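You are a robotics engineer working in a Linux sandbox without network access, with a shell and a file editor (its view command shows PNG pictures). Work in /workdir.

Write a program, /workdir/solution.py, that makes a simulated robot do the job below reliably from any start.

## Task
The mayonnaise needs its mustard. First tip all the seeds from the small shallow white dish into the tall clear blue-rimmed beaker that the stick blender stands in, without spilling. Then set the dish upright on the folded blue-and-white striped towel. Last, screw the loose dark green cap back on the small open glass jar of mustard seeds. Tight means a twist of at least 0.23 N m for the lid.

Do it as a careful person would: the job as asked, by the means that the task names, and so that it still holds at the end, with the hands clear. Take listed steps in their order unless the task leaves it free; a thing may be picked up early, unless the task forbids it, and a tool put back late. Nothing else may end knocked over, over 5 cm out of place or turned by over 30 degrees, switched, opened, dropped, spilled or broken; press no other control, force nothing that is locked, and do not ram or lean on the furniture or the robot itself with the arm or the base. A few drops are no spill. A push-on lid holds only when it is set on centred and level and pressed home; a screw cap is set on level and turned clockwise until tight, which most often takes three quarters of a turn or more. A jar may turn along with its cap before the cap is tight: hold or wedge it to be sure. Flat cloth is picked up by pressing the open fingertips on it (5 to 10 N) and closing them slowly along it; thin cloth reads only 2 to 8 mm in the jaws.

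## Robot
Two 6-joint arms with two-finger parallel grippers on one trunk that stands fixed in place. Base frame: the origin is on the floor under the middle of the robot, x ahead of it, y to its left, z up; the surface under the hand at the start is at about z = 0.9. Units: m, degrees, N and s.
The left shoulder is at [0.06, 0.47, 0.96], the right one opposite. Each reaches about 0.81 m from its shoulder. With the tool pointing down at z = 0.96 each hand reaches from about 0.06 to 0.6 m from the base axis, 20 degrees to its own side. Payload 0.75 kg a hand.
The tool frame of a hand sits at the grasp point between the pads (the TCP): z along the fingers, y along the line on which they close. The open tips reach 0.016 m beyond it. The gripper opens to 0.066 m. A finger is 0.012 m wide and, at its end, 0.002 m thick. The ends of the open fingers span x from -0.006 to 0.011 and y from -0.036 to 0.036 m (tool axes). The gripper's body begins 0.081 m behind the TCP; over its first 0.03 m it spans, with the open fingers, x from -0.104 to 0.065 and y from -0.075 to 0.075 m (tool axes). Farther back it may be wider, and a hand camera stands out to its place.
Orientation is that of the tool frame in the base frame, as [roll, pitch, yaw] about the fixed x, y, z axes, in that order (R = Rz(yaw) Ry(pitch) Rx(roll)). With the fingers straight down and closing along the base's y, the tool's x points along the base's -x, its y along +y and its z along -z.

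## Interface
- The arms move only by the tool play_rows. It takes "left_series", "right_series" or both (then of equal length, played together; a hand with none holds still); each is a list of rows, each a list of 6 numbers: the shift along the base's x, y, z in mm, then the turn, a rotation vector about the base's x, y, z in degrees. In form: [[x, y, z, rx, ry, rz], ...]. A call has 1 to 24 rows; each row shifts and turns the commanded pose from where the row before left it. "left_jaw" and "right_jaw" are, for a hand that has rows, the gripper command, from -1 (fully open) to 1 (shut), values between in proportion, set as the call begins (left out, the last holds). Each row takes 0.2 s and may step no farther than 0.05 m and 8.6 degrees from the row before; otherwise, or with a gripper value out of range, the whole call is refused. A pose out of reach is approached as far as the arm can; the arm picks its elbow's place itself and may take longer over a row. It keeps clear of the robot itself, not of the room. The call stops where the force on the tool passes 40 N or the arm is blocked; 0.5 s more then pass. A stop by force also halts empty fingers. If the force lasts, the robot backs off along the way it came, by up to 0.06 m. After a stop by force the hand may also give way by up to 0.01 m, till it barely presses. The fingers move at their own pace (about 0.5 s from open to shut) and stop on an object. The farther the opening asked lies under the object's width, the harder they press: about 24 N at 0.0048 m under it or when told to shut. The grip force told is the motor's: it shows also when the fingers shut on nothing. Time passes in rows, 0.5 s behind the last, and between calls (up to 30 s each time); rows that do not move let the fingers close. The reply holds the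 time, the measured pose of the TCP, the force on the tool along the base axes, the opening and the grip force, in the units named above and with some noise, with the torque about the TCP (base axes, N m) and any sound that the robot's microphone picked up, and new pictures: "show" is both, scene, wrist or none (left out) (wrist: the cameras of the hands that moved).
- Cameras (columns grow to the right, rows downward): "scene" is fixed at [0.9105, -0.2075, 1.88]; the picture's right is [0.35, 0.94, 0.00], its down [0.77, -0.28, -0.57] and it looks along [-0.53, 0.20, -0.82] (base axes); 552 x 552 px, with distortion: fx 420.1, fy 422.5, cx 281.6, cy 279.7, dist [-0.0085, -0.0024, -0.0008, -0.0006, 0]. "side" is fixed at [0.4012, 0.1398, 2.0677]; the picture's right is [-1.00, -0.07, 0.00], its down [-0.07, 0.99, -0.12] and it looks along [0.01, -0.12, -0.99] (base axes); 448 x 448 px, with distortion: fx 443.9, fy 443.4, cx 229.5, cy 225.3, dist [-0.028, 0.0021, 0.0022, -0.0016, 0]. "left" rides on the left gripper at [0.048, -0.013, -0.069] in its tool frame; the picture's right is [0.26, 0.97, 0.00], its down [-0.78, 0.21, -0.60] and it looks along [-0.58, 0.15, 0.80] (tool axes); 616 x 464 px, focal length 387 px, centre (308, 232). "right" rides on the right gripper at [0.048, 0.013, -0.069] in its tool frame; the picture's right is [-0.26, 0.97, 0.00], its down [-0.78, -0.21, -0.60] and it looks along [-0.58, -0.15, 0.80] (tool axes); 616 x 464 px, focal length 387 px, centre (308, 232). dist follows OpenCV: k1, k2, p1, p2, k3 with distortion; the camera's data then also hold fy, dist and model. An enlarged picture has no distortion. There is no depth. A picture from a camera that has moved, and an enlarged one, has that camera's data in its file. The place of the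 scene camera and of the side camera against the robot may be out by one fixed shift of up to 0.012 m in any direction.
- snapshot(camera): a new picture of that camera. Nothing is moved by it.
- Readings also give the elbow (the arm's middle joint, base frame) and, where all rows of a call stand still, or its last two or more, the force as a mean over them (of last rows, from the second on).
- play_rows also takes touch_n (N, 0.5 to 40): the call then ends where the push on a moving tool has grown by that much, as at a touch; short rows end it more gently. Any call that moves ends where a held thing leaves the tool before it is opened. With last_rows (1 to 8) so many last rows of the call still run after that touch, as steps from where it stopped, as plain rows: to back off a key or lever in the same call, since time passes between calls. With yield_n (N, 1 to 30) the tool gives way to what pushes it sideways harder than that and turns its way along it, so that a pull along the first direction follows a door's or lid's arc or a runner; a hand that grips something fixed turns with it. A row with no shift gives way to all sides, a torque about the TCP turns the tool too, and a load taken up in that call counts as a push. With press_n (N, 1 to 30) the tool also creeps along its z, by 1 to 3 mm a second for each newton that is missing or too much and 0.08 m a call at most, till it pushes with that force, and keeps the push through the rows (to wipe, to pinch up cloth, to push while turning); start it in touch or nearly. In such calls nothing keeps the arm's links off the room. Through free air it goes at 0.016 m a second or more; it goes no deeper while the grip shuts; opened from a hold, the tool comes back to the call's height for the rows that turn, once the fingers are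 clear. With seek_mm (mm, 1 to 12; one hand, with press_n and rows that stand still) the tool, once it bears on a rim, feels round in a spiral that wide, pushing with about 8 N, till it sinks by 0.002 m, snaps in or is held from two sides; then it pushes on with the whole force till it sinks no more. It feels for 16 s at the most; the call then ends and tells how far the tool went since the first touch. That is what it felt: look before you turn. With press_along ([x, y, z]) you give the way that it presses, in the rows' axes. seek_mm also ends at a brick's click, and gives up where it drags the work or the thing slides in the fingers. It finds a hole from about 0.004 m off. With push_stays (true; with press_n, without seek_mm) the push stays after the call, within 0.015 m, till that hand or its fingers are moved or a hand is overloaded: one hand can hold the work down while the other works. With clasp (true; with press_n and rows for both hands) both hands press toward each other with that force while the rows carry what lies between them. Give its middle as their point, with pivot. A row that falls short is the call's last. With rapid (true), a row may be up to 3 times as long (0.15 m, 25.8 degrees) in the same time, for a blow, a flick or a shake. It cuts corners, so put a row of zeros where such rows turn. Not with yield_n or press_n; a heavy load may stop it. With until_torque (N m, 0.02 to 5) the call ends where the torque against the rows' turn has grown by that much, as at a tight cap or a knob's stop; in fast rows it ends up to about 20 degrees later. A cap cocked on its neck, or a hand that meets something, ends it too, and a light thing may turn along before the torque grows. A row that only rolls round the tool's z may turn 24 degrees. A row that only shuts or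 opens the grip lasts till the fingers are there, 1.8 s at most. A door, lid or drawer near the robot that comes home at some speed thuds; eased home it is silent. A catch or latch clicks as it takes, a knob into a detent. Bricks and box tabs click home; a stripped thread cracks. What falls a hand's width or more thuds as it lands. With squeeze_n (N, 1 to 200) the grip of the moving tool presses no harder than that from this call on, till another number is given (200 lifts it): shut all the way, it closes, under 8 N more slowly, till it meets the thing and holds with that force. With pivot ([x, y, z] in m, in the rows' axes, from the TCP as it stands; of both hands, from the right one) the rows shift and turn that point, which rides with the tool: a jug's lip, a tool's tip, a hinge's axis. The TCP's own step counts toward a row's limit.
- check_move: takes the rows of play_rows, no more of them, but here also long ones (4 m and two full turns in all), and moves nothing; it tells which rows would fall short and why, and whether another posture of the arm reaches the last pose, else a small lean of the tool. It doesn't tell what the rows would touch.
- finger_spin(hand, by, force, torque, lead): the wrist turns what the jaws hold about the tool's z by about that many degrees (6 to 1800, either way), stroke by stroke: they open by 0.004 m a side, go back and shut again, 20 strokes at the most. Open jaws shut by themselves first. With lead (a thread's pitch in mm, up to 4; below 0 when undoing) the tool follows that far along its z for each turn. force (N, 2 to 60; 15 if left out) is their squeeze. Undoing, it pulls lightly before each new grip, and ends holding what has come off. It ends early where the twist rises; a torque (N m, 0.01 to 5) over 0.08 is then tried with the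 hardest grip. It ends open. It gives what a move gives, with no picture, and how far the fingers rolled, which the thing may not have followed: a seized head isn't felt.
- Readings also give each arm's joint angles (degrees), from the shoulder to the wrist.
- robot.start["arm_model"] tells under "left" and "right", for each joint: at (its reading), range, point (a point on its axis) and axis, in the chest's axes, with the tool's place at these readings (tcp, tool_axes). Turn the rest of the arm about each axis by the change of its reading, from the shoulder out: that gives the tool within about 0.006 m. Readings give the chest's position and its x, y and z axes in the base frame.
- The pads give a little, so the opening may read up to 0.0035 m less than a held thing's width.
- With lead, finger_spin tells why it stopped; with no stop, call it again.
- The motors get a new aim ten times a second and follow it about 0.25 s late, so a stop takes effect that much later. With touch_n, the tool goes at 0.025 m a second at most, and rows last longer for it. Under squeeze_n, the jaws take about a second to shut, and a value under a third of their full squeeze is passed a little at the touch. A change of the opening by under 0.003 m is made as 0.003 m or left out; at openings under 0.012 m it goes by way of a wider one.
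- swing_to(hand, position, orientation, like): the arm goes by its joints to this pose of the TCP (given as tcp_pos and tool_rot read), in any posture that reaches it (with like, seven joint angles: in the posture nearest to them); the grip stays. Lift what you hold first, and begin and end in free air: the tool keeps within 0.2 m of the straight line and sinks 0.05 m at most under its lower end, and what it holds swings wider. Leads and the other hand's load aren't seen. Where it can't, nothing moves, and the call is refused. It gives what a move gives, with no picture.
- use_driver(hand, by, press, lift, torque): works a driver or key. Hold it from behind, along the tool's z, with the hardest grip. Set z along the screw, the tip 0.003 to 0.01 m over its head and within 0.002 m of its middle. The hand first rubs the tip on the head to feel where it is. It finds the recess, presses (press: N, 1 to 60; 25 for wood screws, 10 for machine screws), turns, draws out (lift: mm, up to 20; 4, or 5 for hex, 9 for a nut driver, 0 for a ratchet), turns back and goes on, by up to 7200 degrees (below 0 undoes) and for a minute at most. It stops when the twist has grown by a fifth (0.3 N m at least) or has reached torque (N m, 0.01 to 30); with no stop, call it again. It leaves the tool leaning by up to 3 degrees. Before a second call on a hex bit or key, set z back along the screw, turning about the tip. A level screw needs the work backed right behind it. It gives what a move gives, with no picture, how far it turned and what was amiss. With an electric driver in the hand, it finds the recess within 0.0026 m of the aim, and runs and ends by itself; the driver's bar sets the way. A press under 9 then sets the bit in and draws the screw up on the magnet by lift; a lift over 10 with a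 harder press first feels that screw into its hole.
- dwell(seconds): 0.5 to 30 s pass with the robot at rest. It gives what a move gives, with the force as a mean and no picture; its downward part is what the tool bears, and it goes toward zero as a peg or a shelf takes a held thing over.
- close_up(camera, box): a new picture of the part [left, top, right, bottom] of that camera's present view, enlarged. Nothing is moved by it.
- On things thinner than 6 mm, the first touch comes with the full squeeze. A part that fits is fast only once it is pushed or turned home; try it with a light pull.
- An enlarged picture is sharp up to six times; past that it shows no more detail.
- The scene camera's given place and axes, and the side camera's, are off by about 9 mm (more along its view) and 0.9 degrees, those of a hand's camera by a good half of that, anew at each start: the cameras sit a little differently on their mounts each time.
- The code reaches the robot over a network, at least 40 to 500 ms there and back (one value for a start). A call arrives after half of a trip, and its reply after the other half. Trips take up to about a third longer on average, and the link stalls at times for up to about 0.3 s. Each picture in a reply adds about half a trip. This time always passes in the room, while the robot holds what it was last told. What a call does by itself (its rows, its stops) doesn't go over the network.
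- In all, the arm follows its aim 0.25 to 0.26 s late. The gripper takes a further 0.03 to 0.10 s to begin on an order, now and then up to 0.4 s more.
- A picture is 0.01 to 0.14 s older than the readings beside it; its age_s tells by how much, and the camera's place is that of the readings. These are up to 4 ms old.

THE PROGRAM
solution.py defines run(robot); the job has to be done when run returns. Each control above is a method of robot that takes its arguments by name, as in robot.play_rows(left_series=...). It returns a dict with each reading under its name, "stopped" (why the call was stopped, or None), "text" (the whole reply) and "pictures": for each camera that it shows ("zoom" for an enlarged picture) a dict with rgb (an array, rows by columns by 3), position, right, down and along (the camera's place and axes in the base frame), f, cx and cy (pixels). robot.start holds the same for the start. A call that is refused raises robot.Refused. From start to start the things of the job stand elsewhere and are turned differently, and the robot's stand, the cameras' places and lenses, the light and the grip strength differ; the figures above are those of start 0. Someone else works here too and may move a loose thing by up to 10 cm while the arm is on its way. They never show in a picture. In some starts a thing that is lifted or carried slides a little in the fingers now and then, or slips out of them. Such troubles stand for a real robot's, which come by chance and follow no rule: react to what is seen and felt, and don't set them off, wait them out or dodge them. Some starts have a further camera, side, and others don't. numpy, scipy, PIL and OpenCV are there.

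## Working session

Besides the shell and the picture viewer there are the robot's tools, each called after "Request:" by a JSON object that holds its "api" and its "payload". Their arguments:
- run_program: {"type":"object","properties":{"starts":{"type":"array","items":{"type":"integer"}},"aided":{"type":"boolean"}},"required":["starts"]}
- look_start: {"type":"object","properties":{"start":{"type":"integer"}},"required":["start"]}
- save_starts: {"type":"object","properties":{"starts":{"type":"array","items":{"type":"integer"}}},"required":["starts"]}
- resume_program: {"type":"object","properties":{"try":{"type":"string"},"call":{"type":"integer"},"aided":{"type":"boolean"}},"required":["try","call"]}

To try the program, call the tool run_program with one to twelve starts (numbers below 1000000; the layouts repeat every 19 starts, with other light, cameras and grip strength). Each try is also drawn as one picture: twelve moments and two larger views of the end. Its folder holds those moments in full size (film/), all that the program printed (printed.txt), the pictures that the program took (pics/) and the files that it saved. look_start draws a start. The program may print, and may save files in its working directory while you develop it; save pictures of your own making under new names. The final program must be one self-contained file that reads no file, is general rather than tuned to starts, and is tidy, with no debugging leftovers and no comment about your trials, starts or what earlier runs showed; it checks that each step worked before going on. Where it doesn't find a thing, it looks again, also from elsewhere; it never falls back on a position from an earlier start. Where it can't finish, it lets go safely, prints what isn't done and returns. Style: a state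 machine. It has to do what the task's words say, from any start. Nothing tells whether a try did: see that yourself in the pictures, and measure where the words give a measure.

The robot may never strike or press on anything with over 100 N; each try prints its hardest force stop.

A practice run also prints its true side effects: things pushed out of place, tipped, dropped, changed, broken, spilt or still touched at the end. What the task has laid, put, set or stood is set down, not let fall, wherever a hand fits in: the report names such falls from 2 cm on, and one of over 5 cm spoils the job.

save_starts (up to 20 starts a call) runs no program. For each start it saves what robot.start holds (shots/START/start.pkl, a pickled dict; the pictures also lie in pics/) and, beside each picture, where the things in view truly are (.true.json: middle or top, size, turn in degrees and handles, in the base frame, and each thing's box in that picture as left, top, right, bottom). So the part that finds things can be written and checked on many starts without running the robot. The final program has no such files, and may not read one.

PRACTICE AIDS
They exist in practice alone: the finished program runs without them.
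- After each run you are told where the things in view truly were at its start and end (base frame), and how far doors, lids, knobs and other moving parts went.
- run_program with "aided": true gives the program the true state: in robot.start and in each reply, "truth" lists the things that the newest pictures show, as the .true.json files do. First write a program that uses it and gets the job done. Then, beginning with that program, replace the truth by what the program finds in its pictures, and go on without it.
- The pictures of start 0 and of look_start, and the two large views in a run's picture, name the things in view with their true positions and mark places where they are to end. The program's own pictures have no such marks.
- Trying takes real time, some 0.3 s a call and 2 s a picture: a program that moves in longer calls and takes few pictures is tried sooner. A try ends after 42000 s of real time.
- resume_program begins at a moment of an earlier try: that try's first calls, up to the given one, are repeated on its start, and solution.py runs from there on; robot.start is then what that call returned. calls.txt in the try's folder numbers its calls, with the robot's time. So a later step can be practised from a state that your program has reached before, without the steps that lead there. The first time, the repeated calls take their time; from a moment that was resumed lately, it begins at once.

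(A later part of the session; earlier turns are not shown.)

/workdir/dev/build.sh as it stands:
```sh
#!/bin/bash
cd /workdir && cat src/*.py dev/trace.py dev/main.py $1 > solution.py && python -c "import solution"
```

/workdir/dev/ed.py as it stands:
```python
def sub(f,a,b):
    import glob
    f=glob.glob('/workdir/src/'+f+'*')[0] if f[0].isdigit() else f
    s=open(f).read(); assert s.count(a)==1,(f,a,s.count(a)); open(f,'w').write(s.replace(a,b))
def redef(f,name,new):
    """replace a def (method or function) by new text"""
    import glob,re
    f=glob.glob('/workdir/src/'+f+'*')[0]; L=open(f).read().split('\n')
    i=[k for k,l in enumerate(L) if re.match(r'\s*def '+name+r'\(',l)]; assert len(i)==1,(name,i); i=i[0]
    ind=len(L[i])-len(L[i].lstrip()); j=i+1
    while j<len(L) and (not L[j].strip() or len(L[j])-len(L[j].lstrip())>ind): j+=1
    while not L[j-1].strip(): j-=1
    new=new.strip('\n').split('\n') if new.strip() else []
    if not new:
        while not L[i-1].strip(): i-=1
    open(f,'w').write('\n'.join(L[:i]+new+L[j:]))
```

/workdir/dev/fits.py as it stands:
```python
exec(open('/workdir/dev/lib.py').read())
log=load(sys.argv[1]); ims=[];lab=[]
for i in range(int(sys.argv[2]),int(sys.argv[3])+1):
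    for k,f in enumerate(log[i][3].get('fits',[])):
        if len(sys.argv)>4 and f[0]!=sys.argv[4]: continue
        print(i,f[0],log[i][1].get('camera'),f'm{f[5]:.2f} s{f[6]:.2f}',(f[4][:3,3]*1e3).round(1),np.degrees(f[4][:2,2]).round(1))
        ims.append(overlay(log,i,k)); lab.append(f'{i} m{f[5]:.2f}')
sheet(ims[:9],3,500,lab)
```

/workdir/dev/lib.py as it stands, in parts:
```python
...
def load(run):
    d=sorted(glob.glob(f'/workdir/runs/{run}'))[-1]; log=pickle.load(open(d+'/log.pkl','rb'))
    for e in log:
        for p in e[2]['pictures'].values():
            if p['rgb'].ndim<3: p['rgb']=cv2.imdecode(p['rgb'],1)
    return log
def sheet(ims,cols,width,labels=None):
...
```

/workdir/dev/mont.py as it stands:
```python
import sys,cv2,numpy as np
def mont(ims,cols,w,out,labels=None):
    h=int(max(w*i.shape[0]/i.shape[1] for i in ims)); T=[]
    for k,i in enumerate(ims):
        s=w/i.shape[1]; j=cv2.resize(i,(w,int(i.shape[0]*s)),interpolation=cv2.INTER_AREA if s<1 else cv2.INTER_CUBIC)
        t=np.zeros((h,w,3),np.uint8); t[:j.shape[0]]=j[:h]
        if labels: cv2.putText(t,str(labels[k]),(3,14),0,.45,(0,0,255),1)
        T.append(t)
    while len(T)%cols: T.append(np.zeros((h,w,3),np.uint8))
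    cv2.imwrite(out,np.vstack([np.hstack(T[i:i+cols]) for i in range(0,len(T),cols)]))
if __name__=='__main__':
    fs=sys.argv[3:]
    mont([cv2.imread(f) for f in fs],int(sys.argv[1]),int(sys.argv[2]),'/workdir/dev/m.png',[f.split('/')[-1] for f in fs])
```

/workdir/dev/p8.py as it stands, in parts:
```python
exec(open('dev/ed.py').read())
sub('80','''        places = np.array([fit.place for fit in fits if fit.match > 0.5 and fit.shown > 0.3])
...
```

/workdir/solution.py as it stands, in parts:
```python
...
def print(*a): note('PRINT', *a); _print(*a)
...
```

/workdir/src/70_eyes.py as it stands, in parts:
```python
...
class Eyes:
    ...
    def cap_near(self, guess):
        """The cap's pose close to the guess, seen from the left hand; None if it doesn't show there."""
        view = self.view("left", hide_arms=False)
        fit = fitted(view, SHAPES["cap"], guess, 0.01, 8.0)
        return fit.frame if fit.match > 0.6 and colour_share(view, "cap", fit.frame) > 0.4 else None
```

View /workdir/dev/m.png

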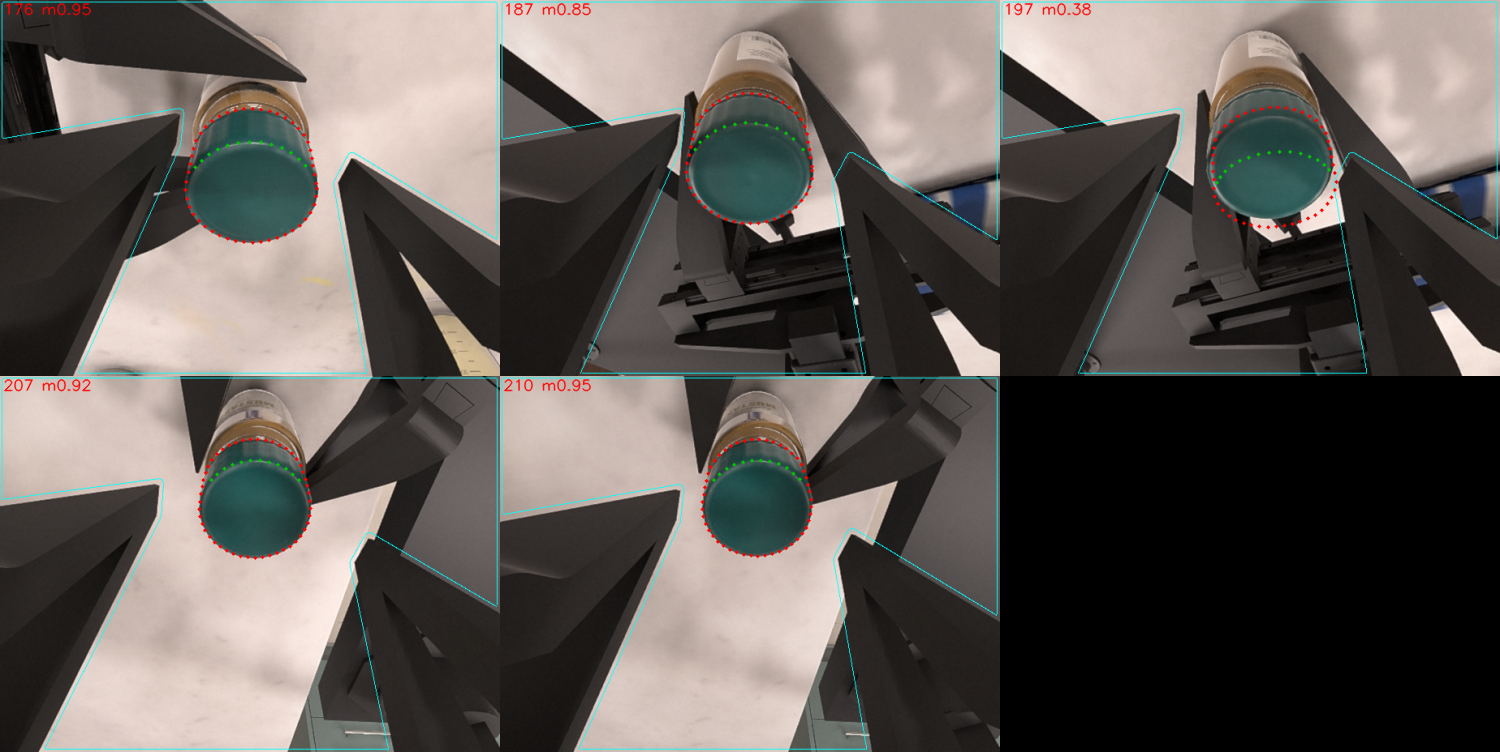

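```bash
cd /workdir && python - <<'EOF'
exec(open('dev/ed.py').read())
sub('70','guess, 0.01, 8.0)','guess, 0.01, 3.5)')
EOF
dev/build.sh; cat > dev/spill.py <<'EOF'
exec(open('/workdir/dev/lib.py').read())
import os
ims=[];lab=[]
for d in sorted(glob.glob('/workdir/runs/'+sys.argv[1])):
    log=pickle.load(open(d+'/log.pkl','rb'))
    e=[e for e in log[-3:] if e[0]=='close_up' and e[1]['camera']=='scene'][-2]
    ims.append(cv2.imdecode(e[2]['pictures']['zoom']['rgb'],1)); lab.append(os.path.basename(d))
sheet(ims,4,400,lab)
EOF
python dev/spill.py '018*'
```

```text
(no output)
```

View /workdir/dev/m.png

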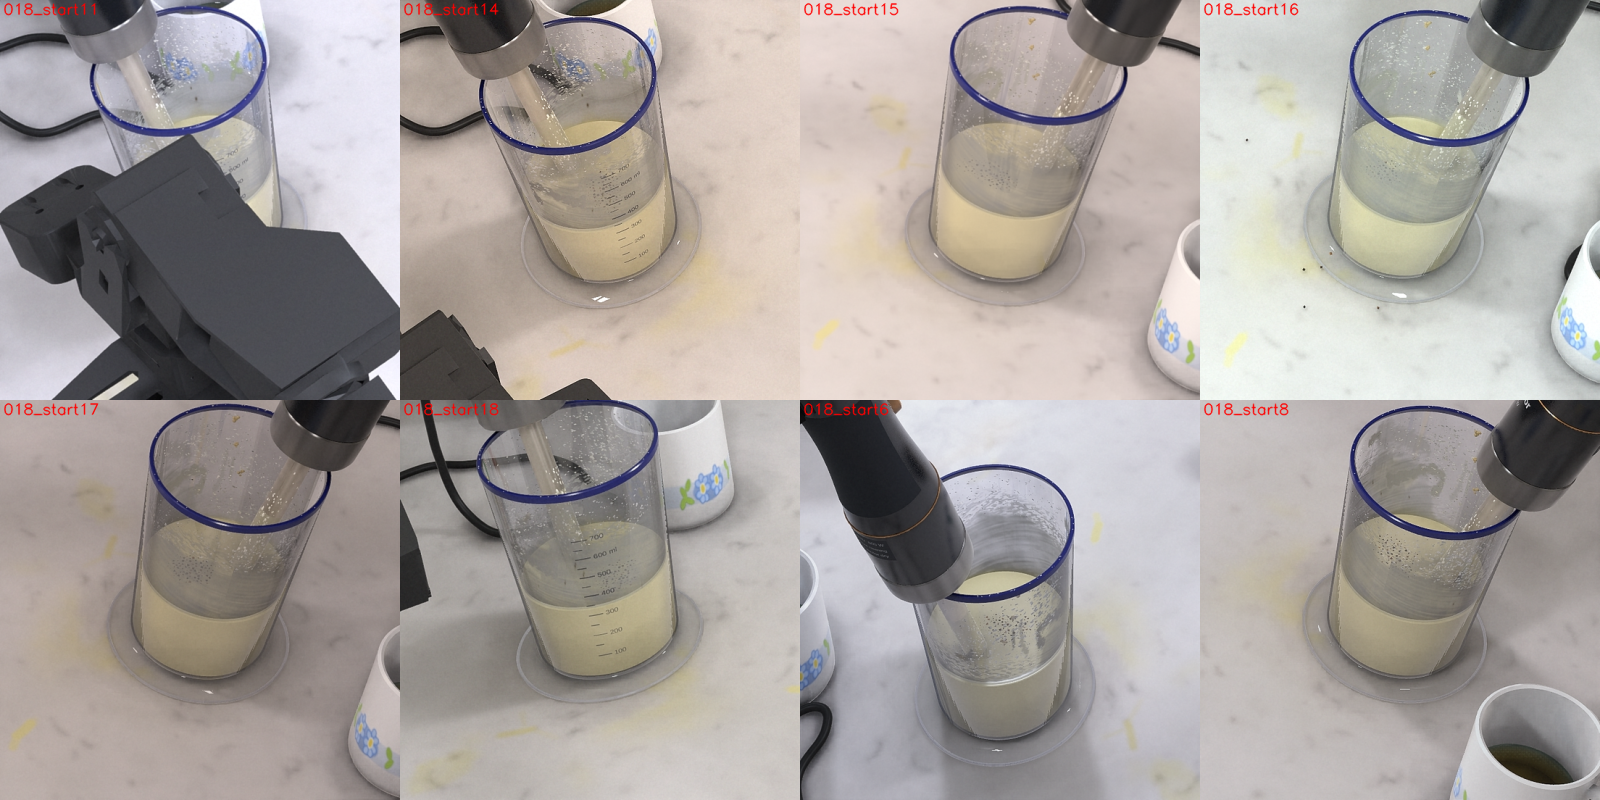

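```bash
cd /workdir && cat src/*.py > dev/last_good.py && dev/build.sh && python -c "import ast;ast.parse(open('solution.py').read());print('ok')" && python -m pyflakes dev/last_good.py 2>&1 | head
```

```text
ok
python3.13: No module named pyflakes
```

Request:
{"api": "run_program", "payload": {"starts": [39,40,41,42,43,44,45,46,47,48]}}

```text
start 39: the program ran to its end; ended at 489 s after 264 calls; force stops 0; side effects: none; picture: runs/021_start39/film.png
truly, at the start (base frame, m): dish of mustard seeds middle [0.455, 0.104, 0.915], turned 178.0 degrees; blending beaker middle [0.643, 0.228, 0.977], turned -90.0 degrees; folded tea towel middle [0.482, -0.12, 0.908], turned -8.0 degrees; mustard seed jar middle [0.288, 0.015, 0.95], turned -153.0 degrees; lid middle [0.42, 0.2, 0.909], turned -90.0 degrees; double base unit drawer middle [0.478, -0.337, 0.778], slid to 0.0 (shut 0.0, open 0.475); top drawer middle [0.479, 0.315, 0.78], slid to 0.0 (shut 0.0, open 0.475)
truly, at the end (base frame, m): dish of mustard seeds middle [0.477, -0.109, 0.932], turned -160.0 degrees; blending beaker middle [0.643, 0.228, 0.977], turned -90.0 degrees; folded tea towel middle [0.483, -0.123, 0.908], turned -8.0 degrees; mustard seed jar middle [0.287, 0.014, 0.95], turned -154.0 degrees; double base unit drawer middle [0.478, -0.337, 0.778], slid to 0.0 (shut 0.0, open 0.475)
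truly, parts that move: double base unit drawer slides from 0 (shut) to 475 (open) mm: 0 at the start, 0 to 0 on the way, 0 at the end; top drawer slides from 0 (shut) to 475 (open) mm: 0 at the start, 0 to 0 on the way, 0 at the end; blender turbo key slides from 0 (shut) to 2 (open) mm: -0 at the start, -0 to -0 on the way, -0 at the end; blender on key slides from 0 (shut) to 2 (open) mm: -0 at the start, -0 to -0 on the way, -0 at the end; speed dial turns from 0 (shut) to 160 (open) degrees: 0 at the start, 0 to 0 on the way, 0 at the end; socket switch turns from -9 (shut) to 9 (open) degrees: 9 at the start, 9 to 9 on the way, 9 at the end; second drawer slides from 0 (shut) to 475 (open) mm: 0 at the start, 0 to 0 on the way, 0 at the end
The cap is tightened with 0.37 N m after 277 degrees.
Done: tipping all the seeds into the beaker.
Done: setting the dish on the towel.
Done: screwing the cap tight.

start 40: the program ran to its end; ended at 1086 s after 928 calls; force stops 0; side effects: mustard seed jar tipped; mustard seed jar was pushed out of place; picture: runs/021_start40/film.png
truly, at the start (base frame, m): dish of mustard seeds middle [0.464, 0.113, 0.915], turned -144.0 degrees; blending beaker middle [0.643, 0.278, 0.977], turned -90.0 degrees; folded tea towel middle [0.41, -0.136, 0.908], turned -145.0 degrees; mustard seed jar middle [0.338, 0.052, 0.95], turned 164.0 degrees; lid middle [0.42, 0.25, 0.909], turned -90.0 degrees; top drawer middle [0.479, 0.365, 0.78], slid to 0.0 (shut 0.0, open 0.475); blender turbo key middle [0.695, 0.296, 1.203], slid to -0.0 (shut 0.0, open 0.002); blender shaft middle [0.67, 0.287, 1.0], turned -70.0 degrees; blender on key middle [0.701, 0.298, 1.227], slid to -0.0 (shut 0.0, open 0.002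); pestle middle [0.63, -0.62, 0.919], turned -10.0 degrees; stick blender middle [0.719, 0.304, 1.171], turned -70.0 degrees
truly, at the end (base frame, m): dish of mustard seeds middle [0.393, -0.116, 0.932], turned -165.0 degrees; blending beaker middle [0.643, 0.278, 0.977], turned -90.0 degrees; folded tea towel middle [0.41, -0.137, 0.908], turned -145.0 degrees; mustard seed jar middle [0.387, 0.11, 0.922], turned 141.0 degrees; lid middle [0.42, 0.25, 0.909], turned -90.0 degrees; top drawer middle [0.479, 0.365, 0.78], slid to 0.0 (shut 0.0, open 0.475); blender turbo key middle [0.695, 0.296, 1.203], slid to -0.0 (shut 0.0, open 0.002); pestle middle [0.63, -0.62, 0.919], turned -10.0 degrees; blender shaft middle [0.67, 0.287, 1.0], turned -70.0 degrees; blender on key middle [0.701, 0.298, 1.227], slid to -0.0 (shut 0.0, open 0.002); stick blender middle [0.719, 0.304, 1.171], turned -70.0 degrees
truly, parts that move: top drawer slides from 0 (shut) to 475 (open) mm: 0 at the start, 0 to 0 on the way, 0 at the end; blender turbo key slides from 0 (shut) to 2 (open) mm: -0 at the start, -0 to -0 on the way, -0 at the end; blender on key slides from 0 (shut) to 2 (open) mm: -0 at the start, -0 to -0 on the way, -0 at the end; speed dial turns from 0 (shut) to 160 (open) degrees: 0 at the start, 0 to 0 on the way, 0 at the end; socket switch turns from -9 (shut) to 9 (open) degrees: 9 at the start, 9 to 9 on the way, 9 at the end; second drawer slides from 0 (shut) to 475 (open) mm: 0 at the start, 0 to 0 on the way, 0 at the end; double base unit drawer slides from 0 (shut) to 475 (open) mm: 0 at the start, 0 to 0 on the way, 0 at the end
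HOLD_JAR: the fingers have missed the jar
HOLD_JAR: the jar is nowhere to be seen
HOLD_JAR: the jar is nowhere to be seen
HOLD_JAR: the jar is nowhere to be seen
HOLD_JAR: the jar is nowhere to be seen
HOLD_JAR: the jar is nowhere to be seen
HOLD_JAR: the jar is nowhere to be seen
HOLD_JAR: the jar is nowhere to be seen
HOLD_JAR: the jar is nowhere to be seen
HOLD_JAR: the jar is nowhere to be seen
HOLD_JAR: the jar is nowhere to be seen
HOLD_JAR: the jar is nowhere to be seen
HOLD_JAR: the jar is nowhere to be seen
HOLD_JAR: the jar is nowhere to be seen
Done: tipping all the seeds into the beaker.
Done: setting the dish on the towel.
Not done: screwing the cap tight.

start 41: the program ran to its end; ended at 428 s after 259 calls; force stops 0; side effects: none; picture: runs/021_start41/film.png
truly, at the start (base frame, m): dish of mustard seeds middle [0.478, 0.094, 0.915], turned -9.0 degrees; blending beaker middle [0.643, 0.278, 0.977], turned -90.0 degrees; folded tea towel middle [0.337, -0.087, 0.908], turned 43.0 degrees; mustard seed jar middle [0.334, 0.106, 0.95], turned 172.0 degrees; lid middle [0.42, 0.25, 0.909], turned -90.0 degrees; top drawer middle [0.479, 0.365, 0.78], slid to 0.0 (shut 0.0, open 0.475); blender turbo key middle [0.695, 0.296, 1.203], slid to -0.0 (shut 0.0, open 0.002); blender shaft middle [0.67, 0.287, 1.0], turned -70.0 degrees; blender on key middle [0.701, 0.298, 1.227], slid to -0.0 (shut 0.0, open 0.002); stick blender middle [0.719, 0.304, 1.171], turned -70.0 degrees; pestle middle [0.63, -0.62, 0.919], turned -10.0 degrees
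truly, at the end (base frame, m): dish of mustard seeds middle [0.336, -0.089, 0.932], turned -39.0 degrees; blending beaker middle [0.643, 0.278, 0.977], turned -90.0 degrees; folded tea towel middle [0.337, -0.087, 0.908], turned 43.0 degrees; mustard seed jar middle [0.329, 0.098, 0.95], turned 172.0 degrees; lid middle [0.329, 0.098, 0.995], turned 124.0 degrees; blender turbo key middle [0.695, 0.296, 1.203], slid to -0.0 (shut 0.0, open 0.002); pestle middle [0.63, -0.62, 0.919], turned -10.0 degrees; top drawer middle [0.479, 0.365, 0.78], slid to 0.0 (shut 0.0, open 0.475)
truly, parts that move: top drawer slides from 0 (shut) to 475 (open) mm: 0 at the start, 0 to 0 on the way, 0 at the end; blender turbo key slides from 0 (shut) to 2 (open) mm: -0 at the start, -0 to -0 on the way, -0 at the end; blender on key slides from 0 (shut) to 2 (open) mm: -0 at the start, -0 to -0 on the way, -0 at the end; speed dial turns from 0 (shut) to 160 (open) degrees: 0 at the start, 0 to 0 on the way, 0 at the end; socket switch turns from -9 (shut) to 9 (open) degrees: 9 at the start, 9 to 9 on the way, 9 at the end; second drawer slides from 0 (shut) to 475 (open) mm: 0 at the start, 0 to 0 on the way, 0 at the end; double base unit drawer slides from 0 (shut) to 475 (open) mm: 0 at the start, 0 to 0 on the way, 0 at the end; third drawer slides from 0 (shut) to 475 (open) mm: 0 at the start, 0 to 0 on the way, 0 at the end
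SCREW_CAP: the cap doesn't show on the jar
SCREW_CAP: the cap doesn't show on the jar
The cap is tightened with 0.45 N m after 251 degrees.
Done: tipping all the seeds into the beaker.
Done: setting the dish on the towel.
Done: screwing the cap tight.

start 42: the program ran to its end; ended at 837 s after 572 calls; force stops 0; side effects: none; picture: runs/021_start42/film.png
truly, at the start (base frame, m): dish of mustard seeds middle [0.44, 0.02, 0.915], turned 179.0 degrees; blending beaker middle [0.643, 0.228, 0.977], turned -90.0 degrees; folded tea towel middle [0.401, -0.237, 0.908], turned -152.0 degrees; mustard seed jar middle [0.484, 0.153, 0.95], turned -161.0 degrees; lid middle [0.42, 0.2, 0.909], turned -90.0 degrees; double base unit drawer middle [0.478, -0.337, 0.778], slid to 0.0 (shut 0.0, open 0.475); top drawer middle [0.479, 0.315, 0.78], slid to 0.0 (shut 0.0, open 0.475)
truly, at the end (base frame, m): dish of mustard seeds middle [0.407, -0.241, 0.932], turned 164.0 degrees; blending beaker middle [0.643, 0.228, 0.977], turned -90.0 degrees; folded tea towel middle [0.401, -0.237, 0.908], turned -152.0 degrees; mustard seed jar middle [0.397, 0.12, 0.95], turned -156.0 degrees; lid middle [0.406, 0.421, 0.909], turned 40.0 degrees; double base unit drawer middle [0.478, -0.337, 0.778], slid to 0.0 (shut 0.0, open 0.475)
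truly, parts that move: double base unit drawer slides from 0 (shut) to 475 (open) mm: 0 at the start, 0 to 0 on the way, 0 at the end; top drawer slides from 0 (shut) to 475 (open) mm: 0 at the start, 0 to 0 on the way, 0 at the end; blender turbo key slides from 0 (shut) to 2 (open) mm: -0 at the start, -0 to -0 on the way, -0 at the end; blender on key slides from 0 (shut) to 2 (open) mm: -0 at the start, -0 to -0 on the way, -0 at the end; speed dial turns from 0 (shut) to 160 (open) degrees: 0 at the start, 0 to 0 on the way, 0 at the end; socket switch turns from -9 (shut) to 9 (open) degrees: 9 at the start, 9 to 9 on the way, 9 at the end; kitchen scale tare button slides from 0 (shut) to 2 (open) mm: -0 at the start, -0 to -0 on the way, -0 at the end
SIGHT_NECK: the jar's neck doesn't show clearly
SIGHT_NECK: the jar's neck doesn't show clearly
SIGHT_NECK: the jar's neck doesn't show clearly
Done: tipping all the seeds into the beaker.
Done: setting the dish on the towel.
Not done: screwing the cap tight.

start 43: the program ran to its end; ended at 378 s after 224 calls; force stops 0; side effects: none; picture: runs/021_start43/film.png
truly, at the start (base frame, m): dish of mustard seeds middle [0.5, 0.12, 0.915], turned -90.0 degrees; blending beaker middle [0.643, 0.278, 0.977], turned -90.0 degrees; folded tea towel middle [0.419, -0.163, 0.908], turned -63.0 degrees; mustard seed jar middle [0.412, 0.105, 0.95], turned 64.0 degrees; lid middle [0.42, 0.25, 0.909], turned -90.0 degrees; top drawer middle [0.479, 0.365, 0.78], slid to 0.0 (shut 0.0, open 0.475); blender turbo key middle [0.695, 0.296, 1.203], slid to -0.0 (shut 0.0, open 0.002); blender shaft middle [0.67, 0.287, 1.0], turned -70.0 degrees; pestle middle [0.63, -0.62, 0.919], turned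 -10.0 degrees; blender on key middle [0.701, 0.298, 1.227], slid to -0.0 (shut 0.0, open 0.002); stick blender middle [0.719, 0.304, 1.171], turned -70.0 degrees
truly, at the end (base frame, m): dish of mustard seeds middle [0.423, -0.164, 0.932], turned -127.0 degrees; blending beaker middle [0.643, 0.278, 0.977], turned -90.0 degrees; folded tea towel middle [0.419, -0.163, 0.908], turned -63.0 degrees; mustard seed jar middle [0.406, 0.096, 0.95], turned 59.0 degrees; lid middle [0.406, 0.096, 0.995], turned 113.0 degrees; blender turbo key middle [0.695, 0.296, 1.203], slid to -0.0 (shut 0.0, open 0.002); top drawer middle [0.479, 0.365, 0.78], slid to 0.0 (shut 0.0, open 0.475); blender on key middle [0.701, 0.298, 1.227], slid to -0.0 (shut 0.0, open 0.002); blender shaft middle [0.67, 0.287, 1.0], turned -70.0 degrees; stick blender middle [0.719, 0.304, 1.171], turned -70.0 degrees; pestle middle [0.63, -0.62, 0.919], turned -10.0 degrees
truly, parts that move: top drawer slides from 0 (shut) to 475 (open) mm: 0 at the start, 0 to 0 on the way, 0 at the end; blender turbo key slides from 0 (shut) to 2 (open) mm: -0 at the start, -0 to -0 on the way, -0 at the end; blender on key slides from 0 (shut) to 2 (open) mm: -0 at the start, -0 to -0 on the way, -0 at the end; speed dial turns from 0 (shut) to 160 (open) degrees: 0 at the start, 0 to 0 on the way, 0 at the end; socket switch turns from -9 (shut) to 9 (open) degrees: 9 at the start, 9 to 9 on the way, 9 at the end; double base unit drawer slides from 0 (shut) to 475 (open) mm: 0 at the start, 0 to 0 on the way, 0 at the end
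The cap is tightened with 0.41 N m after 256 degrees.
Done: tipping all the seeds into the beaker.
Done: setting the dish on the towel.
Done: screwing the cap tight.

start 44: the program ran to its end; ended at 727 s after 504 calls; force stops 0; side effects: none; picture: runs/021_start44/film.png
truly, at the start (base frame, m): dish of mustard seeds middle [0.449, 0.107, 0.915], turned 160.0 degrees; blending beaker middle [0.643, 0.278, 0.977], turned -90.0 degrees; folded tea towel middle [0.393, -0.179, 0.908], turned -15.0 degrees; mustard seed jar middle [0.337, 0.205, 0.95], turned 151.0 degrees; lid middle [0.42, 0.25, 0.909], turned -90.0 degrees; top drawer middle [0.479, 0.365, 0.78], slid to 0.0 (shut 0.0, open 0.475); blender turbo key middle [0.695, 0.296, 1.203], slid to -0.0 (shut 0.0, open 0.002); blender shaft middle [0.67, 0.287, 1.0], turned -70.0 degrees; blender on key middle [0.701, 0.298, 1.227], slid to -0.0 (shut 0.0, open 0.002); stick blender middle [0.719, 0.304, 1.171], turned -70.0 degrees; pestle middle [0.63, -0.62, 0.919], turned -10.0 degrees
truly, at the end (base frame, m): dish of mustard seeds middle [0.381, -0.178, 0.932], turned 147.0 degrees; blending beaker middle [0.643, 0.278, 0.977], turned -90.0 degrees; folded tea towel middle [0.393, -0.178, 0.908], turned -15.0 degrees; mustard seed jar middle [0.332, 0.205, 0.95], turned 143.0 degrees; lid middle [0.42, 0.418, 0.909], turned 33.0 degrees; blender turbo key middle [0.695, 0.296, 1.203], slid to -0.0 (shut 0.0, open 0.002); blender on key middle [0.701, 0.298, 1.227], slid to -0.0 (shut 0.0, open 0.002); blender shaft middle [0.67, 0.287, 1.0], turned -70.0 degrees; top drawer middle [0.479, 0.365, 0.78], slid to 0.0 (shut 0.0, open 0.475); stick blender middle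 [0.719, 0.304, 1.171], turned -70.0 degrees; pestle middle [0.63, -0.62, 0.919], turned -10.0 degrees
truly, parts that move: top drawer slides from 0 (shut) to 475 (open) mm: 0 at the start, 0 to 0 on the way, 0 at the end; blender turbo key slides from 0 (shut) to 2 (open) mm: -0 at the start, -0 to -0 on the way, -0 at the end; blender on key slides from 0 (shut) to 2 (open) mm: -0 at the start, -0 to -0 on the way, -0 at the end; speed dial turns from 0 (shut) to 160 (open) degrees: 0 at the start, 0 to 0 on the way, 0 at the end; socket switch turns from -9 (shut) to 9 (open) degrees: 9 at the start, 9 to 9 on the way, 9 at the end; second drawer slides from 0 (shut) to 475 (open) mm: 0 at the start, 0 to 0 on the way, 0 at the end; double base unit drawer slides from 0 (shut) to 475 (open) mm: 0 at the start, 0 to 0 on the way, 0 at the end; third drawer slides from 0 (shut) to 475 (open) mm: 0 at the start, 0 to 0 on the way, 0 at the end
Done: tipping all the seeds into the beaker.
Done: setting the dish on the towel.
Not done: screwing the cap tight.

start 45: the program ran to its end; ended at 375 s after 235 calls; force stops 0; side effects: none; picture: runs/021_start45/film.png
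truly, at the start (base frame, m): dish of mustard seeds middle [0.441, 0.069, 0.915], turned -88.0 degrees; blending beaker middle [0.643, 0.228, 0.977], turned -90.0 degrees; folded tea towel middle [0.417, -0.156, 0.908], turned -96.0 degrees; mustard seed jar middle [0.281, 0.176, 0.95], turned 67.0 degrees; lid middle [0.42, 0.2, 0.909], turned -90.0 degrees; double base unit drawer middle [0.478, -0.337, 0.778], slid to 0.0 (shut 0.0, open 0.475); top drawer middle [0.479, 0.315, 0.78], slid to 0.0 (shut 0.0, open 0.475)
truly, at the end (base frame, m): dish of mustard seeds middle [0.418, -0.159, 0.932], turned 177.0 degrees; blending beaker middle [0.643, 0.228, 0.977], turned -90.0 degrees; folded tea towel middle [0.417, -0.155, 0.908], turned -96.0 degrees; mustard seed jar middle [0.282, 0.174, 0.95], turned 62.0 degrees; lid middle [0.282, 0.174, 0.995], turned 97.0 degrees; double base unit drawer middle [0.478, -0.337, 0.778], slid to 0.0 (shut 0.0, open 0.475)
truly, parts that move: double base unit drawer slides from 0 (shut) to 475 (open) mm: 0 at the start, 0 to 0 on the way, 0 at the end; top drawer slides from 0 (shut) to 475 (open) mm: 0 at the start, 0 to 0 on the way, 0 at the end; blender turbo key slides from 0 (shut) to 2 (open) mm: -0 at the start, -0 to -0 on the way, -0 at the end; blender on key slides from 0 (shut) to 2 (open) mm: -0 at the start, -0 to -0 on the way, -0 at the end; speed dial turns from 0 (shut) to 160 (open) degrees: 0 at the start, 0 to 0 on the way, 0 at the end; socket switch turns from -9 (shut) to 9 (open) degrees: 9 at the start, 9 to 9 on the way, 9 at the end; second drawer slides from 0 (shut) to 475 (open) mm: 0 at the start, 0 to 0 on the way, 0 at the end; third drawer slides from 0 (shut) to 475 (open)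 mm: 0 at the start, 0 to 0 on the way, 0 at the end
The cap is tightened with 0.40 N m after 285 degrees.
Done: tipping all the seeds into the beaker.
Done: setting the dish on the towel.
Done: screwing the cap tight.

start 46: the program ran to its end; ended at 410 s after 211 calls; force stops 0; side effects: none; picture: runs/021_start46/film.png
truly, at the start (base frame, m): dish of mustard seeds middle [0.493, 0.084, 0.915], turned 0.0 degrees; blending beaker middle [0.643, 0.228, 0.977], turned -90.0 degrees; folded tea towel middle [0.375, -0.107, 0.908], turned 155.0 degrees; mustard seed jar middle [0.337, 0.128, 0.95], turned 21.0 degrees; lid middle [0.42, 0.2, 0.909], turned -90.0 degrees; double base unit drawer middle [0.478, -0.337, 0.778], slid to 0.0 (shut 0.0, open 0.475); top drawer middle [0.479, 0.315, 0.78], slid to 0.0 (shut 0.0, open 0.475)
truly, at the end (base frame, m): dish of mustard seeds middle [0.377, -0.111, 0.932], turned 7.0 degrees; blending beaker middle [0.643, 0.228, 0.977], turned -90.0 degrees; folded tea towel middle [0.375, -0.108, 0.908], turned 156.0 degrees; mustard seed jar middle [0.336, 0.129, 0.95], turned 20.0 degrees; lid middle [0.336, 0.129, 0.995], turned 95.0 degrees; double base unit drawer middle [0.478, -0.337, 0.778], slid to 0.0 (shut 0.0, open 0.475)
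truly, parts that move: double base unit drawer slides from 0 (shut) to 475 (open) mm: 0 at the start, 0 to 0 on the way, 0 at the end; top drawer slides from 0 (shut) to 475 (open) mm: 0 at the start, 0 to 0 on the way, 0 at the end; blender turbo key slides from 0 (shut) to 2 (open) mm: -0 at the start, -0 to -0 on the way, -0 at the end; blender on key slides from 0 (shut) to 2 (open) mm: -0 at the start, -0 to -0 on the way, -0 at the end; speed dial turns from 0 (shut) to 160 (open) degrees: 0 at the start, 0 to 0 on the way, 0 at the end; socket switch turns from -9 (shut) to 9 (open) degrees: 9 at the start, 9 to 9 on the way, 9 at the end; second drawer slides from 0 (shut) to 475 (open) mm: 0 at the start, 0 to 0 on the way, 0 at the end; third drawer slides from 0 (shut) to 475 (open) mm: 0 at the start, 0 to 0 on the way, 0 at the end
The cap is tightened with 0.39 N m after 262 degrees.
Done: tipping all the seeds into the beaker.
Done: setting the dish on the towel.
Done: screwing the cap tight.

start 47: the program ran to its end; ended at 340 s after 199 calls; force stops 0; side effects: none; picture: runs/021_start47/film.png
truly, at the start (base frame, m): dish of mustard seeds middle [0.458, 0.095, 0.915], turned 97.0 degrees; blending beaker middle [0.643, 0.278, 0.977], turned -90.0 degrees; folded tea towel middle [0.387, -0.124, 0.908], turned 40.0 degrees; mustard seed jar middle [0.313, 0.206, 0.95], turned 139.0 degrees; lid middle [0.42, 0.25, 0.909], turned -90.0 degrees; top drawer middle [0.479, 0.365, 0.78], slid to 0.0 (shut 0.0, open 0.475); blender turbo key middle [0.695, 0.296, 1.203], slid to -0.0 (shut 0.0, open 0.002); blender shaft middle [0.67, 0.287, 1.0], turned -70.0 degrees; pestle middle [0.63, -0.62, 0.919], turned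 -10.0 degrees; blender on key middle [0.701, 0.298, 1.227], slid to -0.0 (shut 0.0, open 0.002); stick blender middle [0.719, 0.304, 1.171], turned -70.0 degrees
truly, at the end (base frame, m): dish of mustard seeds middle [0.39, -0.12, 0.932], turned 121.0 degrees; blending beaker middle [0.643, 0.278, 0.977], turned -90.0 degrees; folded tea towel middle [0.388, -0.122, 0.908], turned 40.0 degrees; mustard seed jar middle [0.311, 0.207, 0.95], turned 139.0 degrees; lid middle [0.311, 0.207, 0.995], turned 122.0 degrees; blender turbo key middle [0.695, 0.296, 1.203], slid to -0.0 (shut 0.0, open 0.002); top drawer middle [0.479, 0.365, 0.78], slid to 0.0 (shut 0.0, open 0.475); blender on key middle [0.701, 0.298, 1.227], slid to -0.0 (shut 0.0, open 0.002); blender shaft middle [0.67, 0.287, 1.0], turned -70.0 degrees; stick blender middle [0.719, 0.304, 1.171], turned -70.0 degrees
truly, parts that move: top drawer slides from 0 (shut) to 475 (open) mm: 0 at the start, 0 to 0 on the way, 0 at the end; blender turbo key slides from 0 (shut) to 2 (open) mm: -0 at the start, -0 to -0 on the way, -0 at the end; blender on key slides from 0 (shut) to 2 (open) mm: -0 at the start, -0 to -0 on the way, -0 at the end; speed dial turns from 0 (shut) to 160 (open) degrees: 0 at the start, 0 to 0 on the way, 0 at the end; socket switch turns from -9 (shut) to 9 (open) degrees: 9 at the start, 9 to 9 on the way, 9 at the end; double base unit drawer slides from 0 (shut) to 475 (open) mm: 0 at the start, 0 to 0 on the way, 0 at the end
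The cap is tightened with 0.41 N m after 262 degrees.
Done: tipping all the seeds into the beaker.
Done: setting the dish on the towel.
Done: screwing the cap tight.

start 48: the program ran to its end; ended at 431 s after 234 calls; force stops 0; side effects: none; picture: runs/021_start48/film.png
truly, at the start (base frame, m): dish of mustard seeds middle [0.469, 0.093, 0.915], turned -117.0 degrees; blending beaker middle [0.643, 0.228, 0.977], turned -90.0 degrees; folded tea towel middle [0.48, -0.111, 0.908], turned -177.0 degrees; mustard seed jar middle [0.367, 0.085, 0.95], turned 86.0 degrees; lid middle [0.42, 0.2, 0.909], turned -90.0 degrees; double base unit drawer middle [0.478, -0.337, 0.778], slid to 0.0 (shut 0.0, open 0.475); top drawer middle [0.479, 0.315, 0.78], slid to 0.0 (shut 0.0, open 0.475)
truly, at the end (base frame, m): dish of mustard seeds middle [0.48, -0.111, 0.932], turned -138.0 degrees; blending beaker middle [0.643, 0.228, 0.977], turned -90.0 degrees; folded tea towel middle [0.48, -0.111, 0.908], turned -177.0 degrees; mustard seed jar middle [0.368, 0.096, 0.95], turned 80.0 degrees; lid middle [0.368, 0.096, 0.995], turned 116.0 degrees
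truly, parts that move: double base unit drawer slides from 0 (shut) to 475 (open) mm: 0 at the start, 0 to 0 on the way, 0 at the end; top drawer slides from 0 (shut) to 475 (open) mm: 0 at the start, 0 to 0 on the way, 0 at the end; blender turbo key slides from 0 (shut) to 2 (open) mm: -0 at the start, -0 to -0 on the way, -0 at the end; blender on key slides from 0 (shut) to 2 (open) mm: -0 at the start, -0 to -0 on the way, -0 at the end; speed dial turns from 0 (shut) to 160 (open) degrees: 0 at the start, 0 to 0 on the way, 0 at the end; socket switch turns from -9 (shut) to 9 (open) degrees: 9 at the start, 9 to 9 on the way, 9 at the end; second drawer slides from 0 (shut) to 475 (open) mm: 0 at the start, 0 to 0 on the way, 0 at the end
The cap is tightened with 0.40 N m after 269 degrees.
Done: tipping all the seeds into the beaker.
Done: setting the dish on the towel.
Done: screwing the cap tight.
```

```bash
cd /workdir && grep -n "===== HOLD_JAR" -m1 -A12 runs/021_start40/notes.txt | cut -c1-160; grep "jar" runs/021_start40/notes.txt | head -5 | cut -c1-160; cat dev/calls.py | head -20
```

```text
40:[74] ===== HOLD_JAR t 121.000
41-[76] see jar right m0.82 s1.00 c0.59 [0.341 0.05  0.9  ] chi 3
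42-[81]   no jar right m0.51 s0.28 c0.00 [0.347 0.056 0.909] 
43-[83] see jar scene m0.92 s1.00 c1.00 [0.341 0.05  0.9  ] chi 4
44-[85]   no jar right m0.54 s0.43 c0.37 [0.34  0.053 0.893] 
45-[85]   no jar right m0.85 s0.47 c1.00 [0.316 0.055 0.907] 
46-[85]   no jar right m0.63 s0.45 c1.00 [0.346 0.116 0.897] 
47-[87] see jar scene m0.91 s1.00 c1.00 [0.341 0.05  0.9  ] chi 3
48-[93] PRINT HOLD_JAR: the fingers have missed the jar
49-[93] ===== RECOVER t 157.400
50-[101] ===== HOLD_JAR t 175.900
51-[104]   no jar right m0.46 s1.00 c0.97 [0.378 0.09  0.873] 
52-[104]   no jar right m0.51 s1.00 c1.00 [0.376 0.09  0.885] 
[10] see jar scene m0.85 s1.00 c0.95 [0.352 0.047 0.901] chi 3
[12] see jar side m0.77 s1.00 c0.82 [0.35  0.048 0.902] chi 1
[28] see jar left m0.80 s1.00 c0.58 [0.342 0.048 0.901] chi 2
[76] see jar right m0.82 s1.00 c0.59 [0.341 0.05  0.9  ] chi 3
[81]   no jar right m0.51 s0.28 c0.00 [0.347 0.056 0.909] 
# usage: calls.py run hand from to
exec(open('/workdir/dev/lib.py').read())
log=load(sys.argv[1]); h=sys.argv[2]
for i in range(int(sys.argv[3]),min(int(sys.argv[4])+1,len(log))):
    c,k,r,_=log[i]
    if h+'_series' in k: print(i,len(k[h+'_series']),np.sum(k[h+'_series'],0).round(),'->',r[h+'_tcp_pos'],(np.delete(r[h+'_joint angles'],2)*JOINT_SENSE[h]).round(),'F',np.round(r[h+'_contact_force']),'w',r[h+'_width'],'STOP' if r['stopped'] else '')
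```

```bash
cd /workdir && python dev/calls.py 021_start40 right 74 96; head -4 runs/021_start40/notes.txt; python dev/fits.py 021_start40 76 85 jar
```

```text
75 21 [  1. 467. -84.  43.   9. -27.] -> [0.3004, -0.0068, 1.0684] [56. 10. 83. 23. 55. 82.] F [ -8. -12.  -4.] w 0.0659 
77 13 [ 41.   4.  -9.   5. -54.  15.] -> [0.3454, 0.003, 1.0453] [ 58.   8. 103.  10.  10.  45.] F [10. 16.  0.] w 0.0659 
79 11 [-27.  -6. -41.  -5. -25.   5.] -> [0.3077, -0.0129, 1.0171] [ 62.  10. 126.  -0. -41.  -1.] F [2. 1. 7.] w 0.0659 
80 5 [ 3. -2. -6. -1.  0. -1.] -> [0.3107, -0.0144, 1.0103] [ 62.  10. 126.   2. -40.  -3.] F [ 1. -3.  4.] w 0.0659 
84 7 [  2.   5. -29.  -2.   2.   0.] -> [0.3116, -0.012, 0.9767] [ 62.  14. 126.   2. -41.  -2.] F [ -5. -13.   3.] w 0.0659 
88 9 [33. 56. -7. -0.  0. -0.] -> [0.3434, 0.045, 0.9696] [ 61.  24. 110.   1. -34.  -2.] F [ -8. -13.   3.] w 0.0659 
89 5 [-3. -1. -9. -0. -0.  0.] -> [0.3433, 0.0461, 0.9656] [ 62.  24. 110.   2. -36.  -2.] F [2. 2. 7.] w 0.0659 
90 5 [-1. -0. -1. -0. -0.  0.] -> [0.3425, 0.0466, 0.9639] [ 62.  25. 110.   1. -36.  -2.] F [0. 0. 4.] w 0.0659 
91 6 [ 2.  0. 10.  1. -0. -0.] -> [0.3418, 0.0467, 0.9638] [ 62.  25. 110.   1. -36.  -2.] F [-0.  3. -1.] w 0.039 
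92 6 [-0. -0. -0.  0.  0.  0.] -> [0.3419, 0.0466, 0.9638] [ 62.  25. 110.   1. -36.  -2.] F [ 1.  1. -1.] w 0.041 
93 6 [ 0. -0. -0. -0. -0.  0.] -> [0.3418, 0.0466, 0.9635] [ 62.  25. 110.   1. -36.  -2.] F [-2.  0. -0.] w 0.0 
96 4 [0. 0. 0. 0. 0. 0.] -> [0.3419, 0.0464, 0.9634] [ 62.  25. 110.   1. -36.  -2.] F [-1. -0. -2.] w 0.0 
[0] ===== SURVEY t 0.000
[2] mount left 1.000
[4] mount right 1.000
[6] see dish scene m0.97 s1.00 c0.77 [0.482 0.111 0.901] chi 2
76 jar right m0.82 s1.00 [339.5  58.7 907.5] [-0.6 -1.6]
81 jar right m0.51 s0.28 [347.3  55.7 908.8] [-2.1  2.4]
83 jar scene m0.92 s1.00 [343.9  44.6 908. ] [ 0.8 -1.1]
85 jar right m0.54 s0.43 [340.3  52.9 893.4] [3.1 2.4]
85 jar right m0.85 s0.47 [316.4  55.3 906.9] [3.7 1.5]
85 jar right m0.63 s0.45 [346.5 116.  896.8] [ 2.8 -1. ]
```

View /workdir/dev/m.png

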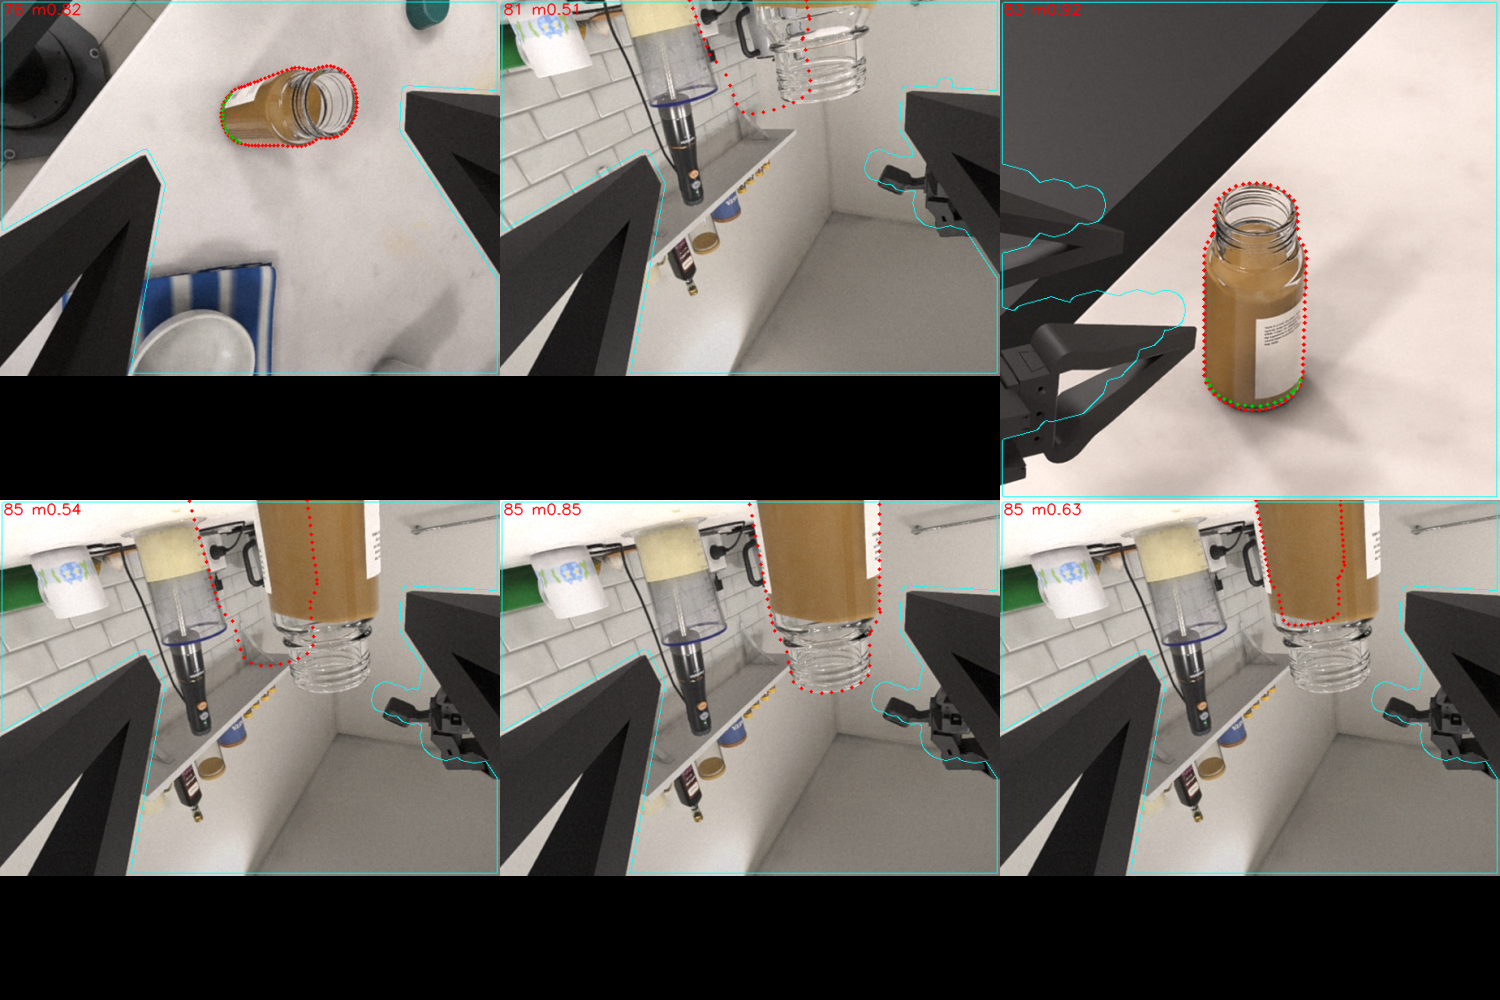

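```bash
cd /workdir && for r in runs/018* runs/021*; do echo "$(basename $r): $(grep -E "  no [a-z]+ (left|right)" $r/notes.txt | head -12 | awk '{printf "%s%s-%s(%s,%s) ", $1,$3,substr($4,1,1),$5,$6}' | cut -c1-330)"; done; echo; grep -hE "see jar right" runs/021*/notes.txt | awk '{printf "%s %s %s; ", $5,$6,$NF}'
```

```text
018_start11: [54]beaker-l(m0.00,s0.00) [93]towel-r(m0.89,s0.11) 
018_start14: [48]beaker-l(m0.00,s0.00) [86]towel-r(m0.95,s0.23) [86]towel-r(m0.96,s0.22) [104]jar-r(m0.71,s0.32) [104]jar-r(m0.59,s0.26) 
018_start15: [51]beaker-l(m0.00,s0.00) [63]towel-l(m0.95,s0.18) [63]towel-l(m0.95,s0.19) 
018_start16: [54]dish-l(m0.38,s1.00) [54]dish-l(m0.64,s0.93) [61]dish-l(m0.30,s1.00) [61]dish-l(m0.48,s1.00) [68]dish-l(m0.00,s0.00) [76]dish-l(m0.16,s0.32) [83]dish-l(m0.00,s0.00) [90]dish-r(m0.43,s1.00) [90]dish-r(m0.91,s1.00) [98]dish-r(m0.00,s0.00) [98]dish-r(m0.37,s0.64) [98]dish-r(m0.39,s0.35) 
018_start17: [48]beaker-l(m0.00,s0.00) [62]towel-l(m0.90,s0.14) [79]jar-r(m0.81,s0.30) 
018_start18: [57]beaker-l(m0.00,s0.00) [73]towel-l(m0.88,s0.14) [73]towel-l(m0.89,s0.14) [90]jar-r(m0.75,s0.29) [90]jar-r(m0.78,s0.23) [90]jar-r(m0.87,s0.20) 
018_start6: [50]beaker-l(m0.60,s0.06) [63]beaker-l(m0.55,s0.06) [78]beaker-l(m0.38,s0.07) [119]towel-r(m0.92,s0.13) [137]jar-r(m0.83,s0.22) 
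018_start8: [49]beaker-l(m1.00,s0.07) [62]towel-l(m0.91,s0.18) [62]towel-l(m0.91,s0.18) 
021_start39: [54]beaker-l(m0.00,s0.00) [102]towel-r(m0.87,s0.11) 
021_start40: [47]beaker-l(m0.00,s0.00) [62]towel-l(m0.91,s0.13) [81]jar-r(m0.51,s0.28) [85]jar-r(m0.54,s0.43) [85]jar-r(m0.85,s0.47) [85]jar-r(m0.63,s0.45) [104]jar-r(m0.46,s1.00) [104]jar-r(m0.51,s1.00) [112]jar-l(m0.00,s0.00) [112]jar-l(m0.26,s0.52) [120]jar-l(m0.17,s1.00) [120]jar-l(m0.27,s1.00) 
021_start41: [49]beaker-l(m0.00,s0.00) [66]towel-l(m0.92,s0.23) [66]towel-l(m0.92,s0.23) [83]jar-r(m0.75,s0.31) [83]jar-r(m0.59,s0.41) [83]jar-r(m0.39,s0.47) 
021_start42: [48]beaker-l(m0.44,s0.10) [88]towel-r(m0.92,s0.14) [88]towel-r(m0.91,s0.14) [105]jar-r(m0.75,s0.29) [105]jar-r(m0.44,s0.47) [105]jar-r(m0.66,s0.21) 
021_start43: [45]beaker-l(m0.00,s0.00) [84]towel-r(m0.95,s0.22) [84]towel-r(m0.93,s0.22) 
021_start44: [55]beaker-l(m0.00,s0.00) [94]towel-r(m0.90,s0.12) [114]jar-r(m0.77,s0.21) 
021_start45: [47]beaker-l(m0.00,s0.00) [87]towel-r(m0.93,s0.15) [87]towel-r(m0.94,s0.14) [105]jar-r(m0.74,s0.33) [105]jar-r(m0.47,s0.30) 
021_start46: [54]beaker-l(m0.00,s0.00) [69]towel-l(m0.91,s0.13) [88]jar-r(m0.77,s0.22) 
021_start47: [51]beaker-l(m0.00,s0.00) [67]towel-l(m0.96,s0.19) [67]towel-l(m0.95,s0.20) [86]jar-r(m0.85,s0.19) 
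021_start48: [50]beaker-l(m0.00,s0.00) [72]dish-r(m0.42,s0.94) [72]dish-r(m0.35,s0.12) [72]dish-r(m0.17,s0.76) [93]towel-r(m0.91,s0.12) [111]jar-r(m0.79,s0.26) [111]jar-r(m0.78,s0.14) [111]jar-r(m0.67,s0.33) 

m0.76 s1.00 3; m0.78 s0.31 12; m0.82 s0.50 5; m0.82 s1.00 3; m0.83 s1.00 7; m0.81 s0.54 8; m0.89 s1.00 6; m0.90 s0.55 2; m0.89 s1.00 4; m0.66 s0.39 35; m0.81 s0.56 2; m0.78 s1.00 18; m0.70 s0.52 8; m0.89 s1.00 10; m0.86 s0.51 2; m0.80 s1.00 1; m0.86 s0.52 7; m0.87 s1.00 6; m0.84 s0.48 4; m0.72 s1.00 0; m0.73 s0.46 1; 
```

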